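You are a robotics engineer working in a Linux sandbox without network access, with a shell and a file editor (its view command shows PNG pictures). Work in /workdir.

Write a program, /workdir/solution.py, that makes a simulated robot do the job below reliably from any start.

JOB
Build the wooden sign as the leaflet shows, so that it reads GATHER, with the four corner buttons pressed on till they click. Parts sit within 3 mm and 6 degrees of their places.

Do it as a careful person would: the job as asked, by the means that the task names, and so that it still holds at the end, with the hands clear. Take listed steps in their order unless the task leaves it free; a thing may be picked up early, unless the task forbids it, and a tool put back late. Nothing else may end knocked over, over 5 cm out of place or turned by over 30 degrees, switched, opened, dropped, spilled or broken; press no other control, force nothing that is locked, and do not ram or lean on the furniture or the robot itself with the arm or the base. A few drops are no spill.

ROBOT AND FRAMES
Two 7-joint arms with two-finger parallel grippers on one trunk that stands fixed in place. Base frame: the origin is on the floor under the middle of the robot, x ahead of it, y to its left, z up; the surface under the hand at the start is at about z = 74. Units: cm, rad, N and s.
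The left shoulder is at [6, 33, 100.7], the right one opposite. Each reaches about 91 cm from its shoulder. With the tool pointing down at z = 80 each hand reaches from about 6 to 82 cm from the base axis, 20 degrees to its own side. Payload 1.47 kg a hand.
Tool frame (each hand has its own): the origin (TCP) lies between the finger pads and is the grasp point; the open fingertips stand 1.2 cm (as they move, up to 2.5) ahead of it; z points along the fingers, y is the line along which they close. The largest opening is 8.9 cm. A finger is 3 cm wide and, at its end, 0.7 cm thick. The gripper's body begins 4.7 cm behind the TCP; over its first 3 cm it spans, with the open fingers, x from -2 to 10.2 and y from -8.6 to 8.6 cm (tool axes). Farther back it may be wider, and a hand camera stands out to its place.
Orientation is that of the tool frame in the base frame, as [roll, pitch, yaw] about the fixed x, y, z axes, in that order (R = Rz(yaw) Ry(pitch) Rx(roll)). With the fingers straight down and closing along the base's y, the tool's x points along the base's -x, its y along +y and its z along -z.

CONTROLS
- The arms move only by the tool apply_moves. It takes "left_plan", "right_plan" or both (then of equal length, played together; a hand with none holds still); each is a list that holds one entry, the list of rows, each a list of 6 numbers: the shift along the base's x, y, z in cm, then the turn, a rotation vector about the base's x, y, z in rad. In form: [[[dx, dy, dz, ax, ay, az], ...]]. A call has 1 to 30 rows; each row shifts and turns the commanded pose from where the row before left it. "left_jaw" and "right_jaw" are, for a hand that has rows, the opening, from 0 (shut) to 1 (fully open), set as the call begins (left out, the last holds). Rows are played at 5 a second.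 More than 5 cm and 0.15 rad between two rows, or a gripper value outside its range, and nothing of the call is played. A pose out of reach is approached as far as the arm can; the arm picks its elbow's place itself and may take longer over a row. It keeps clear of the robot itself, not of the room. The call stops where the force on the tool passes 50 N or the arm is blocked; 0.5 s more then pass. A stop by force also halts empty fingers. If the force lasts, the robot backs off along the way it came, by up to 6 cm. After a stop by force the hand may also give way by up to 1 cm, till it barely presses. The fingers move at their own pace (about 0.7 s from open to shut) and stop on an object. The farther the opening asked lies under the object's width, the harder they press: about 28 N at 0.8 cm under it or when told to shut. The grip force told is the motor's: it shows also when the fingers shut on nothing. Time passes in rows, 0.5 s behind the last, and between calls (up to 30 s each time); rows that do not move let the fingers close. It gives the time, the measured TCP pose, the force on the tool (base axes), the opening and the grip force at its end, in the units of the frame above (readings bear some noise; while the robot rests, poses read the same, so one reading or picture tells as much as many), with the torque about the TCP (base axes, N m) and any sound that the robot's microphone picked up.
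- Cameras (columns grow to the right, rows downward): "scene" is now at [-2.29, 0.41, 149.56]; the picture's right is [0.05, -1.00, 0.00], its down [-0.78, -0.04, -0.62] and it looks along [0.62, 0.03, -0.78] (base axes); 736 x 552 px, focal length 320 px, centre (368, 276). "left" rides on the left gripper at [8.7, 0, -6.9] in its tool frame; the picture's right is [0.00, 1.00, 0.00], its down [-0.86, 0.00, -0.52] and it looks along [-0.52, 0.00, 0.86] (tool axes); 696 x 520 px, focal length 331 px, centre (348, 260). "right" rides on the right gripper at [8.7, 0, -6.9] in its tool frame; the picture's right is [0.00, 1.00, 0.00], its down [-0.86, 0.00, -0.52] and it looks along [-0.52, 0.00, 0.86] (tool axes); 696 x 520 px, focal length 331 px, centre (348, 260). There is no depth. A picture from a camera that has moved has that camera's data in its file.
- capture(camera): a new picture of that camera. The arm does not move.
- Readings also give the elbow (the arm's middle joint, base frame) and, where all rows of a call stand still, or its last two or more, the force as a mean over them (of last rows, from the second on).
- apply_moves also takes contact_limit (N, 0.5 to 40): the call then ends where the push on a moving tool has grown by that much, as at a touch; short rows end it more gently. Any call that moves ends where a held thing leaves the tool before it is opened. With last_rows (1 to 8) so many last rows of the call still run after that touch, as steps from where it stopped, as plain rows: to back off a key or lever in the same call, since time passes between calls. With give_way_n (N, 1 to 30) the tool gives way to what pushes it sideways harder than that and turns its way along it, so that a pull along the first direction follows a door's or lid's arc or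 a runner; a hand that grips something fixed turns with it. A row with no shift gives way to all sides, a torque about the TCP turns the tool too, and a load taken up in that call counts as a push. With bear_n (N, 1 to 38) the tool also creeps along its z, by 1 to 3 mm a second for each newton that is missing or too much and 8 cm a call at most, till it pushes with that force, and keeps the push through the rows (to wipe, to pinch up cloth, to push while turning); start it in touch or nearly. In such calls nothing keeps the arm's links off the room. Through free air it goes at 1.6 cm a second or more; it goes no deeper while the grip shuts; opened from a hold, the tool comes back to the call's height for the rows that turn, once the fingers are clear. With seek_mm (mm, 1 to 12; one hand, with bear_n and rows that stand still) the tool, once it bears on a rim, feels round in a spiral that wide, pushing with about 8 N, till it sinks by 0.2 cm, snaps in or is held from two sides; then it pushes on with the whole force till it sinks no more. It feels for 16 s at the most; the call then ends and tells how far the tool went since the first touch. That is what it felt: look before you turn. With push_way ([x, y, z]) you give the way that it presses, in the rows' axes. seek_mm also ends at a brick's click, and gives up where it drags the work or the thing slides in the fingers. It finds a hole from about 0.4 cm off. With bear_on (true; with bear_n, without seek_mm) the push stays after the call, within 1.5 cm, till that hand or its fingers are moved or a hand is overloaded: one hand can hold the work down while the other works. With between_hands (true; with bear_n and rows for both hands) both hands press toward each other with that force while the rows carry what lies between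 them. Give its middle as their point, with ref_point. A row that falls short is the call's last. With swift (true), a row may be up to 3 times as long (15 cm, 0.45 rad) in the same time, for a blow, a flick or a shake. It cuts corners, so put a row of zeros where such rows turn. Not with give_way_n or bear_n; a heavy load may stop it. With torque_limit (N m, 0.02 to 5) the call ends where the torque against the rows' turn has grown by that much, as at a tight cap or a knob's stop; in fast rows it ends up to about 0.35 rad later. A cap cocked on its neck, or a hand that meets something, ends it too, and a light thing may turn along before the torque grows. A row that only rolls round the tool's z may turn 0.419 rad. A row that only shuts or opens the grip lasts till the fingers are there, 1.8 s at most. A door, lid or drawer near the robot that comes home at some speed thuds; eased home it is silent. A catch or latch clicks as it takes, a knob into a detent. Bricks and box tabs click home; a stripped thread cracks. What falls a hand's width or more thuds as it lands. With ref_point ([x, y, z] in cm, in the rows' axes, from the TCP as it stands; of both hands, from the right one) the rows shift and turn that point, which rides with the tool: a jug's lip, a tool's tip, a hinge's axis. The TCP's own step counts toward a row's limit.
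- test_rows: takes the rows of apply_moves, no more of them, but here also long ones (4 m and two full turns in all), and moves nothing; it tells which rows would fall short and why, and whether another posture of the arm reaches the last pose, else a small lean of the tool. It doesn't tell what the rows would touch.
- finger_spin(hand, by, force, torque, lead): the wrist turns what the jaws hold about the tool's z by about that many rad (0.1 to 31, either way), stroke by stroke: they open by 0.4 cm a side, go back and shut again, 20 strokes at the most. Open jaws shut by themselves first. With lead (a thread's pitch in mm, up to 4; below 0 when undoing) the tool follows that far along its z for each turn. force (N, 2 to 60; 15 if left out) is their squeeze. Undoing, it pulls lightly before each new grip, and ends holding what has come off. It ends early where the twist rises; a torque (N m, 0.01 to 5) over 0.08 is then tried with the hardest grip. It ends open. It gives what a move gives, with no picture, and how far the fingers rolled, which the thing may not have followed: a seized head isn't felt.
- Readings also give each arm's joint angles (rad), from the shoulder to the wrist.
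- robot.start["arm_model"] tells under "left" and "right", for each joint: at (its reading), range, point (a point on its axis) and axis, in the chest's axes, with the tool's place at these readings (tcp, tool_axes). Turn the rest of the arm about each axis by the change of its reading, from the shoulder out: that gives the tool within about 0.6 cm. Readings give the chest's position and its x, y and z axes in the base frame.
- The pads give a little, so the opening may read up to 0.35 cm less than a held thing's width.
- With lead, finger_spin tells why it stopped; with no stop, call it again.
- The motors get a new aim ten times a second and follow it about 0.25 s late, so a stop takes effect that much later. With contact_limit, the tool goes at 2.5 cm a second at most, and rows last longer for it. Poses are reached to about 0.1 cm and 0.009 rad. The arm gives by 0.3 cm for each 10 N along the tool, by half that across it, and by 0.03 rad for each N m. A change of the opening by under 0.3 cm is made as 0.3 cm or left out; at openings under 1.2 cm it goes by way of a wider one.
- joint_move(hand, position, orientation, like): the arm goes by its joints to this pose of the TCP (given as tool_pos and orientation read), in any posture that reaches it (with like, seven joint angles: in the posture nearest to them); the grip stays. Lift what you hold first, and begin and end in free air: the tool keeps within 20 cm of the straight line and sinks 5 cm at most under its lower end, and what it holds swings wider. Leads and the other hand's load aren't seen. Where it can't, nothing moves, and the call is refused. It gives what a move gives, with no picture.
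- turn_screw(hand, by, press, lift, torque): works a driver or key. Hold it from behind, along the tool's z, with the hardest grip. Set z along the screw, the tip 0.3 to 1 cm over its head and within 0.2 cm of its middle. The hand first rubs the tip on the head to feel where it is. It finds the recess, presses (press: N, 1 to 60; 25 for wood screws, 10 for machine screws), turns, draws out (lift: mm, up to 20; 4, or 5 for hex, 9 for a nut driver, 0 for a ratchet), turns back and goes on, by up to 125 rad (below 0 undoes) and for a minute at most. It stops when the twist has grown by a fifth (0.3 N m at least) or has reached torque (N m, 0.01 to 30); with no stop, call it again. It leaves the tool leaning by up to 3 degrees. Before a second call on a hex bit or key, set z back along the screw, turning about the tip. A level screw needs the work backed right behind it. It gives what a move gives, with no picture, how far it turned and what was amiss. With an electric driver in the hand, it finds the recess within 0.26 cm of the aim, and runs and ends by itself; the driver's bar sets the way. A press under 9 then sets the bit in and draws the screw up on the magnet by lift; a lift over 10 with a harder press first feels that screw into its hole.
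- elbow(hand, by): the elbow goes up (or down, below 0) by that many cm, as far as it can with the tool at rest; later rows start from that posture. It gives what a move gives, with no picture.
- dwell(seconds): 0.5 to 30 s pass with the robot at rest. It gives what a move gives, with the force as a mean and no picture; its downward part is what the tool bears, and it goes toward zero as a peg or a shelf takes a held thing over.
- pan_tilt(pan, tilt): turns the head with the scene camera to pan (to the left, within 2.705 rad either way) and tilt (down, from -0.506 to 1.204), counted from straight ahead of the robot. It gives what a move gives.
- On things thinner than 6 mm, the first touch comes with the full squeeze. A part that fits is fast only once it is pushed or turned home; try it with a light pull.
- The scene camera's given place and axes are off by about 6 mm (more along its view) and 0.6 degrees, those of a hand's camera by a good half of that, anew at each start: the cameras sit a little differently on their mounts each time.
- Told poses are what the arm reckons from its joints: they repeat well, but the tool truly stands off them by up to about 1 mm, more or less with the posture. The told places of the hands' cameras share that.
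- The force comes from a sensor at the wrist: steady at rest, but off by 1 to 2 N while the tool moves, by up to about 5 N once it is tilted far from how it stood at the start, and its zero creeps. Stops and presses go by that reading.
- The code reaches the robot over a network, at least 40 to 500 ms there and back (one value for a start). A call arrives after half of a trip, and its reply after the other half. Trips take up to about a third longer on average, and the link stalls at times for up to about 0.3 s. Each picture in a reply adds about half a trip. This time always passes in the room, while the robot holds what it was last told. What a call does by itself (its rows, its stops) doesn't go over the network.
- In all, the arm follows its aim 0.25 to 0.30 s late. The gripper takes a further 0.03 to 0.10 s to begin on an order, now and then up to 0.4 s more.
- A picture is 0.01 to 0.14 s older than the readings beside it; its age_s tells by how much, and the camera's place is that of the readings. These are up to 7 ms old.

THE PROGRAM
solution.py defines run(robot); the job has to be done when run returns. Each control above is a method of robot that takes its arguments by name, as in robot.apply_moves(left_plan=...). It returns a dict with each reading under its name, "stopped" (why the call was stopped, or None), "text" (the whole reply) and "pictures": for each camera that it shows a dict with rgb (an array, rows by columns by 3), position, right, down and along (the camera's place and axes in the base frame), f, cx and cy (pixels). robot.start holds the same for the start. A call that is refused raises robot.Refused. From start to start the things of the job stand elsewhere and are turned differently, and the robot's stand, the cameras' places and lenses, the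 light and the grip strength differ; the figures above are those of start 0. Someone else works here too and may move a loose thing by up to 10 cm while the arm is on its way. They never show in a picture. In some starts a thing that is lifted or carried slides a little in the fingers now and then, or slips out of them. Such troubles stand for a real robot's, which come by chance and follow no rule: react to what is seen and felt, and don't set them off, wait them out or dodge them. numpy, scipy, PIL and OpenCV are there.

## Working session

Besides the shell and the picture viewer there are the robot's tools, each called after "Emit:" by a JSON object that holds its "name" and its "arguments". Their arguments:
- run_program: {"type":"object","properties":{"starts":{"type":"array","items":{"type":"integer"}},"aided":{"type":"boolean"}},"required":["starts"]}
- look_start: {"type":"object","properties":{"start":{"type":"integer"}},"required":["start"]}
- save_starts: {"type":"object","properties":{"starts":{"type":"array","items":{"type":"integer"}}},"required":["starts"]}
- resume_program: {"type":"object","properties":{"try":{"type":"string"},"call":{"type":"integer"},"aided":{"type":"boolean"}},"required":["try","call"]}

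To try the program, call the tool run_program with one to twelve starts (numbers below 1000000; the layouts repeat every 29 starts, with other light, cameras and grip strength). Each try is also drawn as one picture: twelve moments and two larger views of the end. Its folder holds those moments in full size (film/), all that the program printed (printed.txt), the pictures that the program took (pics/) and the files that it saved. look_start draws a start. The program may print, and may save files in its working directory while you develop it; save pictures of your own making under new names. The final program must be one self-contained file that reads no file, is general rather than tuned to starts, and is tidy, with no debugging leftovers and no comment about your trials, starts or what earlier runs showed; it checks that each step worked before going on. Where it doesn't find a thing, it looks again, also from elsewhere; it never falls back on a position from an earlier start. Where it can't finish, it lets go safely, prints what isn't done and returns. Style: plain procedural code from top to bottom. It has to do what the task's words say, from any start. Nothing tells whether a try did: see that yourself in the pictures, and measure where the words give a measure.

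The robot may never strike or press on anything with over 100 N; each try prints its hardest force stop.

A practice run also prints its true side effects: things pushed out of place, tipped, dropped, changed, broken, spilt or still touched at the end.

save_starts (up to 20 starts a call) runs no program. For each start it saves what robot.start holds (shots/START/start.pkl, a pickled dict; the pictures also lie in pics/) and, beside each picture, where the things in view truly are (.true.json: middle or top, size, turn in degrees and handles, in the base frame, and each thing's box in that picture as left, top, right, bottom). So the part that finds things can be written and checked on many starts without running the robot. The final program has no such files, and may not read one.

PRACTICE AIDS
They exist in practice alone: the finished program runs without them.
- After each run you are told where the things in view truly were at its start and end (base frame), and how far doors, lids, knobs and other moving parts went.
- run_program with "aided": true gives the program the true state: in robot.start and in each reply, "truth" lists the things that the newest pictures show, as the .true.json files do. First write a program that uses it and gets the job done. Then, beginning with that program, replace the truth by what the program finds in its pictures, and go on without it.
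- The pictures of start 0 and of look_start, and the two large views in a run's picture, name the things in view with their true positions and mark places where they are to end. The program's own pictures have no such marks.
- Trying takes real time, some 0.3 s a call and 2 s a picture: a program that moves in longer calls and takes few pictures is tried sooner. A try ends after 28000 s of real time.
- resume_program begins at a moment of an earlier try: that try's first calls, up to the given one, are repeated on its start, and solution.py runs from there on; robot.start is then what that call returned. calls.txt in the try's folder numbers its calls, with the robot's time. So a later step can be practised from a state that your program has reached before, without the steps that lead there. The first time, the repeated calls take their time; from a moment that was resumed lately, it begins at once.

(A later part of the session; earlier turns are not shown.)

View /workdir/dev/a.png

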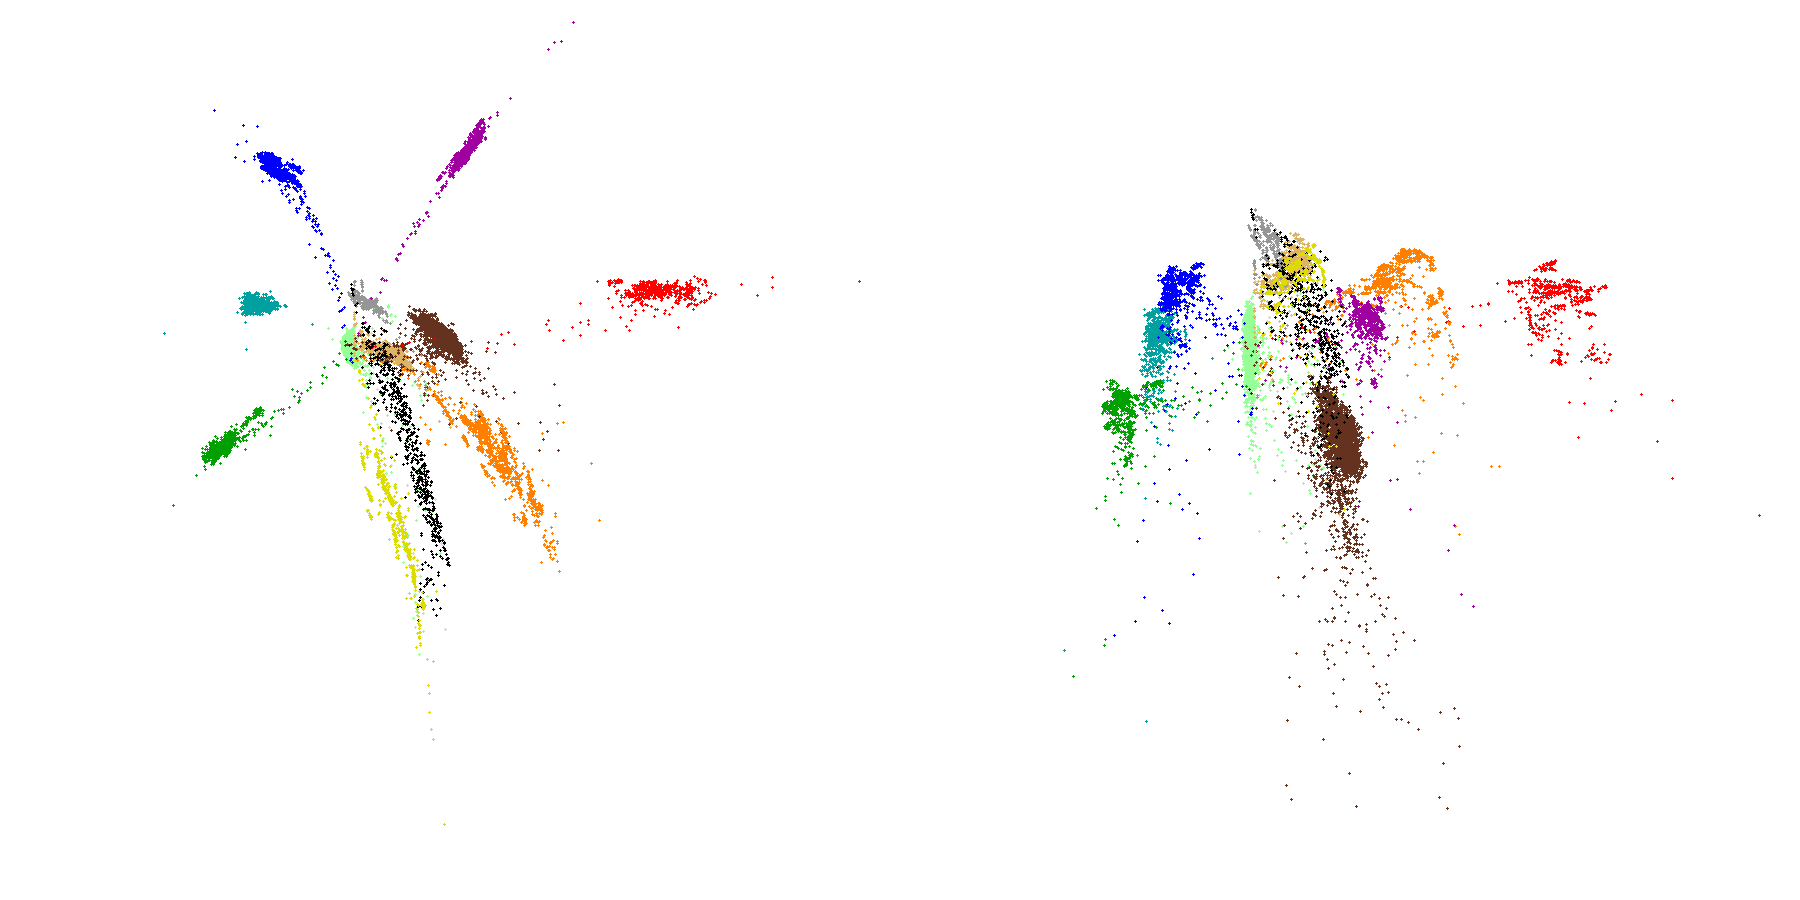

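```bash
cd /workdir; ls; ls dev; cat dev/kin.py; cat dev/base.py; cat dev/eng.py
```

```text
dev
pics
runs
shots
solution.py
start0
a.png
b.png
ba1.pkl
ba1.py
ba2.py
base.py
col.py
eng.py
geo.py
kin.py
lay0.png
lay1.png
layouts.py
letters.pkl
letters0.py
mont.py
rect.py
vis0.py
import numpy as np
from scipy.spatial.transform import Rotation as Rot
def rot(axis,a):
    K=np.array([[0,-axis[2],axis[1]],[axis[2],0,-axis[0]],[-axis[1],axis[0],0]])
    return np.eye(3)+np.sin(a)*K+(1-np.cos(a))*K@K
def model(start,h):
    m=start['arm_model'][h]; c=np.array(start['chest position']); A=np.array(start['chest axes']).T
    ax=np.array(m['axis'])@A.T; ax/=np.linalg.norm(ax,axis=1)[:,None]
    return dict(at=np.array(m['at']),rng=np.array(m['range']),pt=np.array(m['point'])@A.T+c,ax=ax,tcp=A@m['tcp']+c,R=A@np.array(m['tool_axes']).T)
def fk(m,q):
    R=np.eye(3);t=np.zeros(3);P=[];W=[]
    for i in range(7):
        P.append(R@m['pt'][i]+t);W.append(R@m['ax'][i])
        r=rot(m['ax'][i],q[i]-m['at'][i]); t=t+R@(m['pt'][i]-r@m['pt'][i]); R=R@r
    return R@m['tcp']+t,R@m['R'],np.array(P),np.array(W)
def ik(m,p,R,q0,it=80):
    q=np.array(q0,float)
    for _ in range(it):
        x,Q,P,W=fk(m,q)
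        e=np.r_[p-x,20*Rot.from_matrix(R@Q.T).as_rotvec()]
        if np.linalg.norm(e)<.01: break
        J=np.r_[np.cross(W,x-P).T,20*W.T]
        dq=J.T@np.linalg.solve(J@J.T+1.0*np.eye(6),e)
        dq*=min(1,.3/np.abs(dq).max())
        q=np.clip(q+dq,m['rng'][:,0],m['rng'][:,1])
    return q,np.linalg.norm(e)
if __name__=='__main__':
    import pickle
    st=pickle.load(open('shots/0/start.pkl','rb'))
    np.set_printoptions(precision=2,suppress=True)
    for h in('left','right'):
        m=model(st,h)
        x,R,P,W=fk(m,np.zeros(7)); print(h,x,R,P,W,sep='\n')
    m=model(st,'left');print(fk(m,[0.648, -0.374, -0.59, 2.105, -0.206, 1.356, -3.009])[:2])
    m=model(st,'right')
    D=np.diag([-1,1,-1.])
    for p in([50,0,76],[55,15,76],[70,-5,76],[75,-33,75],[78,-33,75],[45,-20,76],[45,-55,75],[42,-33,75]):
        q,e=ik(m,np.array(p,float),D,m['at']);print(p,q,round(e,2),fk(m,q)[2][3])
import numpy as np
from scipy.spatial.transform import Rotation as Rot
def rot(axis,a):
    K=np.array([[0,-axis[2],axis[1]],[axis[2],0,-axis[0]],[-axis[1],axis[0],0]])
    return np.eye(3)+np.sin(a)*K+(1-np.cos(a))*K@K
def model(start,h):
    m=start['arm_model'][h]; c=np.array(start['chest position']); A=np.array(start['chest axes']).T
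    ax=np.array(m['axis'])@A.T; ax/=np.linalg.norm(ax,axis=1)[:,None]
    return dict(at=np.array(m['at']),rng=np.array(m['range']),pt=np.array(m['point'])@A.T+c,ax=ax,tcp=A@m['tcp']+c,R=A@np.array(m['tool_axes']).T)
def fk(m,q):
    R=np.eye(3);t=np.zeros(3);P=[];W=[]
    for i in range(7):
        P.append(R@m['pt'][i]+t);W.append(R@m['ax'][i])
        r=rot(m['ax'][i],q[i]-m['at'][i]); t=t+R@(m['pt'][i]-r@m['pt'][i]); R=R@r
    return R@m['tcp']+t,R@m['R'],np.array(P),np.array(W)
def ik(m,p,R,q0,it=80):
    q=np.array(q0,float)
    for _ in range(it):
        x,Q,P,W=fk(m,q)
        e=np.r_[p-x,20*Rot.from_matrix(R@Q.T).as_rotvec()]
        if np.linalg.norm(e)<.01: break
        J=np.r_[np.cross(W,x-P).T,20*W.T]
        dq=J.T@np.linalg.solve(J@J.T+1.0*np.eye(6),e)
        dq*=min(1,.3/np.abs(dq).max())
        q=np.clip(q+dq,m['rng'][:,0],m['rng'][:,1])
    return q,np.linalg.norm(e)
import cv2, pickle
S={}; LOG=[]
def pose(h):
    r=S['r']; return np.array(r[h+'_tool_pos']), Rot.from_euler('xyz',r[h+'_orientation'])
def down(yaw=0,tilt=0):
    return Rot.from_euler('z',yaw)*Rot.from_euler('y',np.pi)*Rot.from_euler('y',tilt)
def yaw_of(R):
    y=R.as_matrix()[:,1]; return np.arctan2(-y[0],y[1])
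def tilt_of(R):
    return (down(yaw_of(R)).inv()*R).as_rotvec()[1]
def path(h,p,yaw,tilt):
    p0,R0=pose(h); y0=yaw_of(R0); t0=tilt_of(R0); p=np.array(p,float)
    d=(yaw-y0+np.pi)%(2*np.pi)-np.pi; best=None
    for dy in (d,d-np.sign(d)*2*np.pi):
        n=int(max(1,np.ceil(np.linalg.norm(p-p0)/4.5),np.ceil(np.hypot(dy,tilt-t0)/.14)))
        q=np.array(S['r'][h+'_joint angles']); m=dict(S['m'][h]); m['rng']=m['rng'].copy(); m['rng'][6]=[-9,9]; worst=0; rows=[]; Rp=R0
        for i in range(1,n+1):
            R=down(y0+dy*i/n,t0+(tilt-t0)*i/n); q,e=ik(m,p0+(p-p0)*i/n,R.as_matrix(),q)
            rows.append([float(v) for v in np.r_[(p-p0)/n,(R*Rp.inv()).as_rotvec()]]); Rp=R
        c=abs(q[6])+(0 if dy==d else .3)
        if best is None or c<best[0]: best=(c,rows,q,e)
    return best[1:]
def go(robot,h,p,yaw=0,tilt=0,jaw=None,**kw):
    rows,q,e=path(h,p,yaw,tilt)
    if e>.1: print('unreachable',p,yaw,tilt,e); return None
    for i in range(0,len(rows),30):
        a={h+'_plan':[rows[i:i+30]]}
        if jaw is not None: a[h+'_jaw']=jaw
        r=robot.apply_moves(**a,**kw); S['r']=r
    x,R=pose(h)
    print('go',h,np.round(p,2),round(yaw,2),round(tilt,2),'err',np.round(x-p,2),np.round((R*down(yaw,tilt).inv()).as_rotvec(),3),r['stopped'],r['t'],'q',r[h+'_joint angles'],'pred',np.round(q,2))
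    if np.linalg.norm(x-p)>.5: print(r['text'])
    return r
def campose(c,yaw,tilt):
    return np.array(c)-down(yaw,tilt).apply([8.7,0,-6.9])
def snap(robot,h,tag=''):
    r=robot.capture(camera=h)
    LOG.append(dict(h=h,tag=tag,pic=r['pictures'][h],r={k:v for k,v in S['r'].items() if k not in('pictures','text')},truth=r.get('truth')))
    return r
def init(robot):
    S['r']=robot.start; S['m']={h:model(robot.start,h) for h in('left','right')}
def save(): pickle.dump(LOG,open('log.pkl','wb'))
import numpy as np, cv2
from scipy.spatial.transform import Rotation as Rot
inv=np.linalg.inv
UP=np.array([0,0,1.])
def frame(R=np.eye(3),p=(0,0,0)):
    T=np.eye(4);T[:3,:3]=R;T[:3,3]=p;return T
def flat(x,y,z,a): return frame(Rot.from_euler('z',a).as_matrix(),(x,y,z))
def twist(v): return frame(Rot.from_rotvec(v[3:]).as_matrix(),v[:3])
def tf(T,P): return np.asarray(P,float)@T[:3,:3].T+T[:3,3]
def told(pic): return frame(Rot.from_matrix(np.c_[pic['right'],pic['down'],pic['along']]).as_matrix(),pic['position'])
MOUNT=frame(Rot.from_matrix([[0,-.8559,-.5171],[1,0,0],[0,-.5171,.8559]]).as_matrix(),[8.7,0,-6.9])
def line(a,b,n1,n2,sharp=1,step=.3,n=None):
    a,b=np.array(a,float),np.array(b,float);l=np.linalg.norm(b-a);n=n or max(1,round(l/step))
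    s=(np.arange(n)+.5)/n
    return np.c_[a+s[:,None]*(b-a),np.tile(np.r_[(b-a)/l,n1,n2,sharp],(n,1))]
def ring(x,y,z,r,a1,a2,sharp=1,n=16):
    t=np.arange(n)*2*np.pi/n;u=np.c_[np.cos(t),np.sin(t),0*t]
    return np.c_[u*r+[x,y,z],np.cross(UP,u),u*np.cos(a1)+UP*np.sin(a1),u*np.cos(a2)+UP*np.sin(a2),np.full(n,sharp)]
def lathe(x,y,prof,sharp,n=16,m=None):
    """prof: (r,z) from the foot up"""
    ang=[-np.pi/2]+[np.arctan2(r0-r1,z1-z0) for (r0,z0),(r1,z1) in zip(prof,prof[1:])]+[np.pi/2]
    E=[ring(x,y,z,r,ang[i],ang[i+1],sharp[i],n) for i,(r,z) in enumerate(prof)]
    u=lambda t:np.array([np.cos(t),np.sin(t),0])
    for i,((r0,z0),(r1,z1)) in enumerate(zip(prof,prof[1:])):
        if z1-z0>.25:
            a=ang[i+1]
            for t in np.arange(32)*np.pi/16:
                E.append(line(u(t)*r0+[x,y,z0],u(t)*r1+[x,y,z1],*[u(t+s*np.pi/32)*np.cos(a)+UP*np.sin(a) for s in(-1,1)],0,.15,m))
    return np.vstack(E)
def block(x0,x1,y0,y1,z0,z1,step=.3,ns=None):
    c=[(x0,y0),(x1,y0),(x1,y1),(x0,y1)];N=[(0,-1,0),(1,0,0),(0,1,0),(-1,0,0)];E=[]
    for i in range(4):
        a,b=c[i],c[(i+1)%4]; n=ns[i%2] if ns else None
        E+=[line([*a,z1],[*b,z1],N[i],UP,1,step,n),line([*a,z0],[*b,z0],N[i],-UP,1,step,n),line([*a,z0],[*a,z1],N[i],N[i-1],0,step,3)]
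    return np.vstack(E)
def hole(x,y,z,r): return ring(x,y,z,r,np.pi,np.pi/2)
def prep(rgb):
    im=cv2.GaussianBlur(rgb.astype(np.float32),(0,0),.7)
    gx=cv2.Scharr(im,-1,1,0)/32;gy=cv2.Scharr(im,-1,0,1)/32
    return np.dstack([(gx*gx).sum(2),(gx*gy).sum(2),(gy*gy).sum(2),cv2.GaussianBlur(im.mean(2),(0,0),2)])
def project(v,P):
    Q=tf(inv(v['T']),P);return Q[...,:2]/np.maximum(Q[...,2:],1e-3)*v['f']+v['c']
def hidden(c,P,T,boxes):
    Ti=inv(T);a=tf(Ti,P);d=tf(Ti,c)-a;d[np.abs(d)<1e-9]=1e-9;h=np.zeros(len(P),bool)
    for b in boxes:
        t0=(np.array(b[::2])-a)/d;t1=(np.array(b[1::2])-a)/d
        lo=np.minimum(t0,t1).max(1);hi=np.maximum(t0,t1).min(1)
        h|=(hi>np.maximum(lo,.004))&(lo<1)
    return h
def hand_boxes(w):
    return [(-1.7,1.7,w/2-.3,w/2+1.7,-3,2.6),(-1.7,1.7,-w/2-1.7,-w/2+.3,-3,2.6),(-2.2,2.2,-9,9,-9,-1.8)]
def visible(v,E,T,occ):
    c=v['T'][:3,3];d=tf(inv(T),c)-E[:,:3];d/=np.linalg.norm(d,axis=1)[:,None]
    f1=(E[:,6:9]*d).sum(1)>0;f2=(E[:,9:12]*d).sum(1)>0
    ok=(f1^f2)|(f1&f2&(E[:,12]>0))
    P=tf(T,E[:,:3]);u=project(v,P)
    ok&=(u>5).all(1)&(u<2*v['c']-5).all(1)&(np.abs((E[:,3:6]*d).sum(1))<.97)
    i=np.flatnonzero(ok)
    for To,b in occ: i=i[~hidden(c,P[i],To,b)]
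    return i
def sample(J,u):
    sh=u.shape[:-1];u=u.reshape(-1,1,2).astype(np.float32)
    if len(u)==0: return np.zeros(sh+(4,))
    k=len(u);w=1000;u=np.concatenate([u,np.zeros((-k%w,1,2),np.float32)]).reshape(-1,w,2)
    return cv2.remap(J,u,None,cv2.INTER_LINEAR).reshape(-1,4)[:k].reshape(sh+(4,))
def normals(v,E,T):
    u=project(v,tf(T,E[:,:3]));t=project(v,tf(T,E[:,:3]+.01*E[:,3:6]))-u;t/=np.linalg.norm(t,axis=1)[:,None]
    return u,np.c_[-t[:,1],t[:,0]]
def measure(v,E,T,reach):
    u,n=normals(v,E,T);s=np.arange(-reach-1,reach+1.01,.5)
    J=sample(v['J'],u[:,None]+s[None,:,None]*n[:,None]-.5)
    a,b=n[:,:1],n[:,1:]
    g=np.sqrt(np.maximum(J[...,0]*a*a+2*J[...,1]*a*b+J[...,2]*b*b,0))
    rel=g/(J[...,3]+30)
    peak=np.zeros(g.shape,bool);peak[:,2:-2]=(g[:,2:-2]>=g[:,1:-3])&(g[:,2:-2]>g[:,3:-1])
    k=np.argmax(peak*rel/(rel+.06)*np.exp(-.5*(s/reach)**2),1).clip(2,len(s)-3);r=np.arange(len(u))
    l,m,h=g[r,k-2],g[r,k],g[r,k+2]
    off=s[k]+np.clip((h-l)/(2*np.maximum(2*m-l-h,1e-6)),-.5,.5)
    w=peak[r,k]*np.clip((rel[r,k]-.02)/.06,0,1)
    return u+off[:,None]*n,n,w,off
```

```bash
cd /workdir; cat dev/geo.py; cat dev/ba1.py; cat dev/layouts.py; cat solution.py | tail -80
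```

```text
import sys;sys.path.insert(0,'dev')
from eng import *
import pickle
from scipy.optimize import least_squares
np.set_printoptions(precision=3,suppress=True,linewidth=170)
G=dict(bt=.8,bl=16,bw=7.5,px=15,py=6.5,pr=.35,ph=4.4,mr=.25,mh=.8,mx=15,sl=16,sw=2.45,st=1.,thx=15,thy=1.45,thr=.42,whr=.32,whx=15,rl=16,rw=1,rh=1.6,lap=14,laph=.8,rhr=.42,rhx=15,shx=6.5,shr=.42,srl=7.5,wt=1.)
def models(g):
    M={}
    E=[block(-g['bl'],g['bl'],-g['bw'],g['bw'],0,g['bt'],ns=(60,30))];B=[(-16,16,-7.5,7.5,0,.75)]
    for sx in(-1,1):
        for sy in(-1,1):
            E.append(lathe(sx*g['px'],sy*g['py'],[(g['pr'],g['bt']),(g['pr'],g['ph']-.1),(g['pr']-.1,g['ph'])],[1,1,0],m=12))
        E.append(lathe(sx*g['mx'],0,[(g['mr'],g['bt']),(g['mr'],g['bt']+g['mh']-.1),(g['mr']-.1,g['bt']+g['mh'])],[1,1,0],m=4))
    M['sign backer']=(np.vstack(E),B)
    M['teal slat']=(np.vstack([block(-g['sl'],g['sl'],-g['sw'],g['sw'],0,g['st'],ns=(60,14))]+[hole(s*g['thx'],-g['thy'],g['st'],g['thr']) for s in(-1,1)]),[(-16,16,-2.45,2.45,0,.97)])
    M['white slat']=(np.vstack([block(-g['sl'],g['sl'],-g['sw'],g['sw'],0,g['wt'],ns=(60,14))]+[hole(s*g['whx'],0,g['wt'],g['whr']) for s in(-1,1)]),[(-16,16,-2.45,2.45,0,.97)])
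    a=block(-g['rl'],g['rl'],-g['rw'],g['rw'],0,g['laph'],ns=(64,6));b=block(-g['lap'],g['lap'],-g['rw'],g['rw'],g['laph'],g['rh'],ns=(56,6))
    a0=block(-16,16,-1,1,0,.8,ns=(64,6));b0=block(-14,14,-1,1,.8,1.6,ns=(56,6))
    M['long frame rail']=(np.vstack([a[(a0[:,2]<.79)|(abs(a0[:,0])>14)],b[(b0[:,2]>.81)|(abs(b0[:,0])>13.99)]]+[hole(s*g['rhx'],0,g['laph'],g['rhr']) for s in(-1,1)]),[(-16,16,-1,1,0,.77),(-14,14,-1,1,0,1.57)])
    a=block(-g['rw'],g['rw'],-g['srl'],g['srl'],0,g['rh'],ns=(6,30));a0=block(-1,1,-7.5,7.5,0,1.6,ns=(6,30))
    M['short frame rail']=(np.vstack([a[(a0[:,2]>1.5)|(abs(a0[:,1])<5.4)]]+[hole(0,s*g['shx'],g['rh'],g['shr']) for s in(-1,1)]),[(-1,1,-7.5,7.5,.8,1.57)])
    return M
def load(path):
    L=pickle.load(open(path,'rb'));V=[]
    for l in L:
        p=l['pic'];V.append(dict(h=l['h'],tag=l['tag'],told=told(p),T=told(p),f=p['f'],c=np.array([p['cx'],p['cy']]),J=prep(p['rgb']),rgb=p['rgb'],w=l['r'][l['h']+'_grip_width'],q=l['r'][l['h']+'_joint angles']))
    return L,V
def draw(v,items,s=2):
    im=cv2.resize(v['rgb'][...,::-1],None,fx=s,fy=s,interpolation=cv2.INTER_CUBIC)
    for u,w in items:
        for p,k in zip(u,w): cv2.circle(im,(int((p[0]*s-.5)*16),int((p[1]*s-.5)*16)),12,(255,0,255) if k>.2 else (255,255,0),-1,cv2.LINE_AA,4)
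    return im
from geo import *
from layouts import things
L,V=load('runs/005_start2/log.pkl')
M=models(G)
P=[dict(n=t['name'],x=np.array([*t['centre'][:2],np.radians(t['yaw'])])) for t in things(2) if t['name'] in M]
for p in P:
    if p['n']=='teal slat': print(p)
X={h:np.zeros(6) for h in('left','right')};Z=[74.];F={h:np.zeros(2) for h in X}
keys=list(G)
def cam(v,X,d=None):
    T=v['told']@twist(X[v['h']])
    if d is not None:
        c=(v['told']@inv(MOUNT))[:3,3];T=frame(p=c)@twist(d)@frame(p=-c)@T
    return T
D=np.zeros((len(V),6))
def corr(reach):
    C=[];M=models(G)
    for k,v in enumerate(V):
        v['T']=cam(v,X,D[k]);Ts=[flat(*p['x'][:2],Z[0],p['x'][2]) for p in P]
        occ=[(T,M[p['n']][1]) for p,T in zip(P,Ts)]+[(v['told']@inv(MOUNT),hand_boxes(v['w']))]
        for j,(p,T) in enumerate(zip(P,Ts)):
            E=M[p['n']][0];i=visible(v,E,T,occ)
            i=i[np.linalg.norm(tf(T,E[i,:3])-v['T'][:3,3],axis=1)<45]
            if len(i)<5: continue
            u,n,w,off=measure(v,E[i],T,reach);C.append((k,j,i,u,n,w,off))
    return C
def pack(): return np.r_[X['left'],X['right'],Z,np.ravel([p['x'] for p in P]),[G[k] for k in keys],F['left'],F['right'],D.ravel()]
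def unpack(z):
    X['left']=z[:6].copy();X['right']=z[6:12].copy();Z[0]=z[12];o=13
    for p in P:p['x']=z[o:o+3].copy();o+=3
    for k in keys:G[k]=z[o];o+=1
    F['left']=z[o:o+2].copy();F['right']=z[o+2:o+4].copy();D[:]=z[o+4:].reshape(-1,6)
def resid(C,M):
    R=[]
    for k,j,i,u,n,w,off in C:
        v=V[k];p=P[j];v['T']=cam(v,X,D[k])
        q=(project(v,tf(flat(*p['x'][:2],Z[0],p['x'][2]),M[p['n']][0][i,:3]))-v['c'])/v['f']
        q=q*(1+F[v['h']][0]+F[v['h']][1]*(q*q).sum(1,keepdims=True))*v['f']+v['c']
        R.append(((q-u)*n).sum(1))
    return np.concatenate(R)
def step(reach,geo,lens,dv,sc):
    C=corr(reach);z=pack();W=np.concatenate([c[5] for c in C]);vk=np.concatenate([np.full(len(c[5]),c[0]) for c in C])
    n0=13+3*len(P);n1=n0+len(keys);n2=n1+4
    M=models(G);r=resid(C,M);J=np.zeros((len(r),len(z)),np.float32)
    for a in list(range(n0))+(list(range(n0,n1)) if geo else [])+(list(range(n1,n2)) if lens else []):
        z2=z.copy();z2[a]+=1e-4;unpack(z2);J[:,a]=(resid(C,models(G) if n0<=a<n1 else M)-r)/1e-4
    unpack(z)
    if dv:
        for a in range(6):
            D[:,a]+=1e-4;J[np.arange(len(r)),n2+vk*6+a]=(resid(C,M)-r)/1e-4;D[:,a]-=1e-4
    pr=np.full(len(z),1e-3);pr[n2:]=np.tile([1/.05**2]*3+[1/.001**2]*3,len(V))*3;z0=z.copy();z0[n2:]=0
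    d=np.zeros(len(z))
    for _ in range(4):
        e=r+J@d;w=W/(1+(e/sc)**2);d=np.linalg.solve((J.T*w)@J+np.diag(pr),-(J.T@(w*r))-pr*(z-z0))
    unpack(z+d);e=r+J@d
    print(reach,len(r),'med',np.median(abs(e[W>.3])).round(3),X['left'],X['right'],Z[0].round(3),F)
    return C
for reach in(10,8,6,4,3): C=step(reach,0,0,0,reach/3)
for reach in(3,2,2): C=step(reach,1,0,0,.6)
print({k:round(float(v),3) for k,v in G.items()})
for reach in(2,2,1.5): C=step(reach,1,0,1,.4)
print({k:round(float(v),3) for k,v in G.items()})
for p in P:print(p['n'],p['x'][:2],np.degrees(p['x'][2]).round(2))
for k,v in enumerate(V):print(k,v['tag'],D[k]*[10,10,10,1000,1000,1000],v['q'])
pickle.dump((X,Z,P,G,D),open('dev/ba1.pkl','wb'))
ims=[draw(V[k],[(c[3]-c[6][:,None]*c[4],c[5]) for c in C if c[0]==k],1.4) for k in(8,23,32,37)]
cv2.imwrite('dev/a.png',np.vstack([np.hstack(ims[:2]),np.hstack(ims[2:])]))
C=step(1.5,1,1,1,.4)
import json,glob,numpy as np,cv2
def things(s):
    out=[]
    for c in ('scene','left','right'):
        for t in json.load(open(f'shots/{s}/pics/000_{c}.true.json'))['things']:
            if not any(t['name']==u['name'] and t['centre']==u['centre'] for u in out): out.append(t)
    return out
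if __name__=='__main__':
    tiles=[]
    import collections
    by=collections.defaultdict(list)
    for s in range(29):
        T=things(s); im=np.full((300,480,3),255,np.uint8)
        def P(x,y): return (int(240-y*4),int(300-(x-30)*4))
        for t in T:
            by[t['name']].append(t['centre']+[t['yaw'],t['tilt']]+t['size'])
            a=np.radians(t['yaw']);R=np.array([[np.cos(a),-np.sin(a)],[np.sin(a),np.cos(a)]])
            pts=[np.array(t['centre'][:2])+R@np.array([i*t['size'][0]/2,j*t['size'][1]/2]) for i,j in((1,1),(1,-1),(-1,-1),(-1,1))]
            col={'sign':(100,180,220),'teal':(160,160,0),'long':(30,50,100),'shor':(30,50,100),'red ':(0,0,255),'oran':(0,128,255),'yell':(0,220,220),'gree':(0,160,0),'blue':(255,0,0),'purp':(160,0,160),'whit':(180,180,180),'gold':(0,0,0)}.get(t['name'][:4],(0,0,0))
            cv2.fillPoly(im,[np.array([P(*p) for p in pts])],col)
            c=np.array(t['centre'][:2]); cv2.line(im,P(*c),P(*(c+R@[0,3])),(0,0,0),1)
        cv2.putText(im,f'{s} n={len(T)}',(5,20),0,.6,(0,0,0),1); cv2.rectangle(im,(0,0),(479,299),(0,0,0))
        tiles.append(im)
    tiles.append(tiles[0]*0)
    for k in range(2):
        cv2.imwrite(f'dev/lay{k}.png',np.vstack([np.hstack(tiles[k*15+i*3:k*15+i*3+3]) for i in range(5)]))
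    for n,v in by.items():
        v=np.array(v);print(n,len(v),v.min(0),v.max(0))
        q=np.array(S['r'][h+'_joint angles']); m=dict(S['m'][h]); m['rng']=m['rng'].copy(); m['rng'][6]=[-9,9]; worst=0; rows=[]; Rp=R0
        for i in range(1,n+1):
            R=down(y0+dy*i/n,t0+(tilt-t0)*i/n); q,e=ik(m,p0+(p-p0)*i/n,R.as_matrix(),q)
            rows.append([float(v) for v in np.r_[(p-p0)/n,(R*Rp.inv()).as_rotvec()]]); Rp=R
        c=abs(q[6])+(0 if dy==d else .3)
        if best is None or c<best[0]: best=(c,rows,q,e)
    return best[1:]
def go(robot,h,p,yaw=0,tilt=0,jaw=None,**kw):
    rows,q,e=path(h,p,yaw,tilt)
    if e>.1: print('unreachable',p,yaw,tilt,e); return None
    for i in range(0,len(rows),30):
        a={h+'_plan':[rows[i:i+30]]}
        if jaw is not None: a[h+'_jaw']=jaw
        r=robot.apply_moves(**a,**kw); S['r']=r
    x,R=pose(h)
    print('go',h,np.round(p,2),round(yaw,2),round(tilt,2),'err',np.round(x-p,2),np.round((R*down(yaw,tilt).inv()).as_rotvec(),3),r['stopped'],r['t'],'q',r[h+'_joint angles'],'pred',np.round(q,2))
    if np.linalg.norm(x-p)>.5: print(r['text'])
    return r
def campose(c,yaw,tilt):
    return np.array(c)-down(yaw,tilt).apply([8.7,0,-6.9])
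def snap(robot,h,tag=''):
    r=robot.capture(camera=h)
    LOG.append(dict(h=h,tag=tag,pic=r['pictures'][h],r={k:v for k,v in S['r'].items() if k not in('pictures','text')},truth=r.get('truth')))
    return r
def init(robot):
    S['r']=robot.start; S['m']={h:model(robot.start,h) for h in('left','right')}
def save(): pickle.dump(LOG,open('log.pkl','wb'))
import numpy as np, cv2, pickle
from scipy.spatial.transform import Rotation as Rot
from scipy.ndimage import map_coordinates
def frame(R=np.eye(3),p=(0,0,0)):
    T=np.eye(4);T[:3,:3]=R;T[:3,3]=p;return T
def flat(x,y,z,a): return frame(Rot.from_euler('z',a).as_matrix(),(x,y,z))
def twist(v): return frame(Rot.from_rotvec(v[3:]).as_matrix(),v[:3])
inv=np.linalg.inv
def tf(T,P): return np.asarray(P)@T[:3,:3].T+T[:3,3]
def told(pic): return frame(Rot.from_matrix(np.c_[pic['right'],pic['down'],pic['along']]).as_matrix(),pic['position'])
def tool(r,h): return frame(Rot.from_euler('xyz',r[h+'_orientation']).as_matrix(),r[h+'_tool_pos'])
def run(robot):
    np.set_printoptions(precision=3,suppress=True,linewidth=170)
    init(robot); h='right'
    T={t['name']:t for t in robot.start['truth']}
    def jm(h,p,R,like=None):
        a={} if like is None else dict(like=[float(x) for x in like])
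        r=robot.joint_move(hand=h,position=[float(x) for x in p],orientation=Rot.from_matrix(R).as_euler('xyz').tolist(),**a);S['r']=r;print('jm',h,r[h+'_tool_pos'],r[h+'_joint angles'],r['t'])
    go(robot,'left',[40,35,105])
    jm(h,[63,-50,85],down(3.14).as_matrix(),[0,.3,0,1.9,0,1,0])
    for w in():
        go(robot,h,[63,-50,77.5],3.14,jaw=w/8.9)
        r=robot.apply_moves(right_plan=[[[0,0,-.1,0,0,0]]*30],contact_limit=3);S['r']=r
        print('touch',w,r['right_tool_pos'],r['right_grip_width'],r['right_wrist_force'],r['stopped'],r['t'])
        if w==5: print(r['text'])
        r=robot.dwell(seconds=.5);S['r']=r;print('     ',r['right_tool_pos'],r['right_wrist_force'])
        go(robot,h,[63,-50,80],3.14);snap(robot,h,'w%.1f'%w)
    x=np.array([0,.517,-.856]);z=np.array([0,-.856,-.517]);RL=Rot.from_matrix(np.c_[x,np.cross(z,x),z]).as_matrix()
    jm('left',np.array([45,8,100])-RL@[8.7,0,-6.9],RL)
    RR=np.c_[[0,0,1],[1,0,0],[0,1,0]]
    for n in('gold corner button','short frame rail','yellow letter','green letter','blue letter','purple letter'):
        t=T[n]
        if n[0]=='s': t=[u for u in robot.start['truth'] if u['name']==n][0]
        c=np.array(t['centre']);a=np.radians(t['yaw'])+(np.pi/2 if n[0]=='s' else 0)
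        if np.cos(a)>0:a+=np.pi
        w=t['size'][0] if n[0]=='s' else t['size'][1]
        jm(h,[c[0],c[1],90],down(a).as_matrix(),[0,.3,0,1.9,0,1,0])
        go(robot,h,[c[0],c[1],80],a,jaw=(w+1)/8.9)
        z=76.3 if w>3 else 76.6
        go(robot,h,[c[0],c[1],z],a,contact_limit=5);snap(robot,h,'pre '+n)
        r=robot.apply_moves(right_plan=[[[0]*6]],right_jaw=(w-.9)/8.9);S['r']=r;print('grip',r['right_grip_width'],r['right_finger_force'],r['right_wrist_force'])
        go(robot,h,[c[0],c[1],92],a);snap(robot,h,'held '+n)
        q=S['r']['right_joint angles']
        jm(h,[45,-20,100],RR);jm(h,[45,-8,100],RR,S['r']['right_joint angles']);snap(robot,'left','under '+n)
        jm(h,[48,-8,98],RR,S['r']['right_joint angles']);snap(robot,'left','under '+n)
        jm(h,[45,-25,100],RR,S['r']['right_joint angles']);save()
        for way in ([50,-30,102],[55,-35,105],[45,-40,100]):
            try: jm(h,way,down(a).as_matrix()); break
            except robot.Refused as e: print(e)
        go(robot,h,[c[0],c[1],92],a)
        go(robot,h,[c[0],c[1],z+1],a);go(robot,h,[c[0],c[1],z],a,contact_limit=5)
        r=robot.apply_moves(right_plan=[[[0]*6]],right_jaw=(w+1)/8.9);S['r']=r
        go(robot,h,[c[0],c[1],90],a);save()
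```

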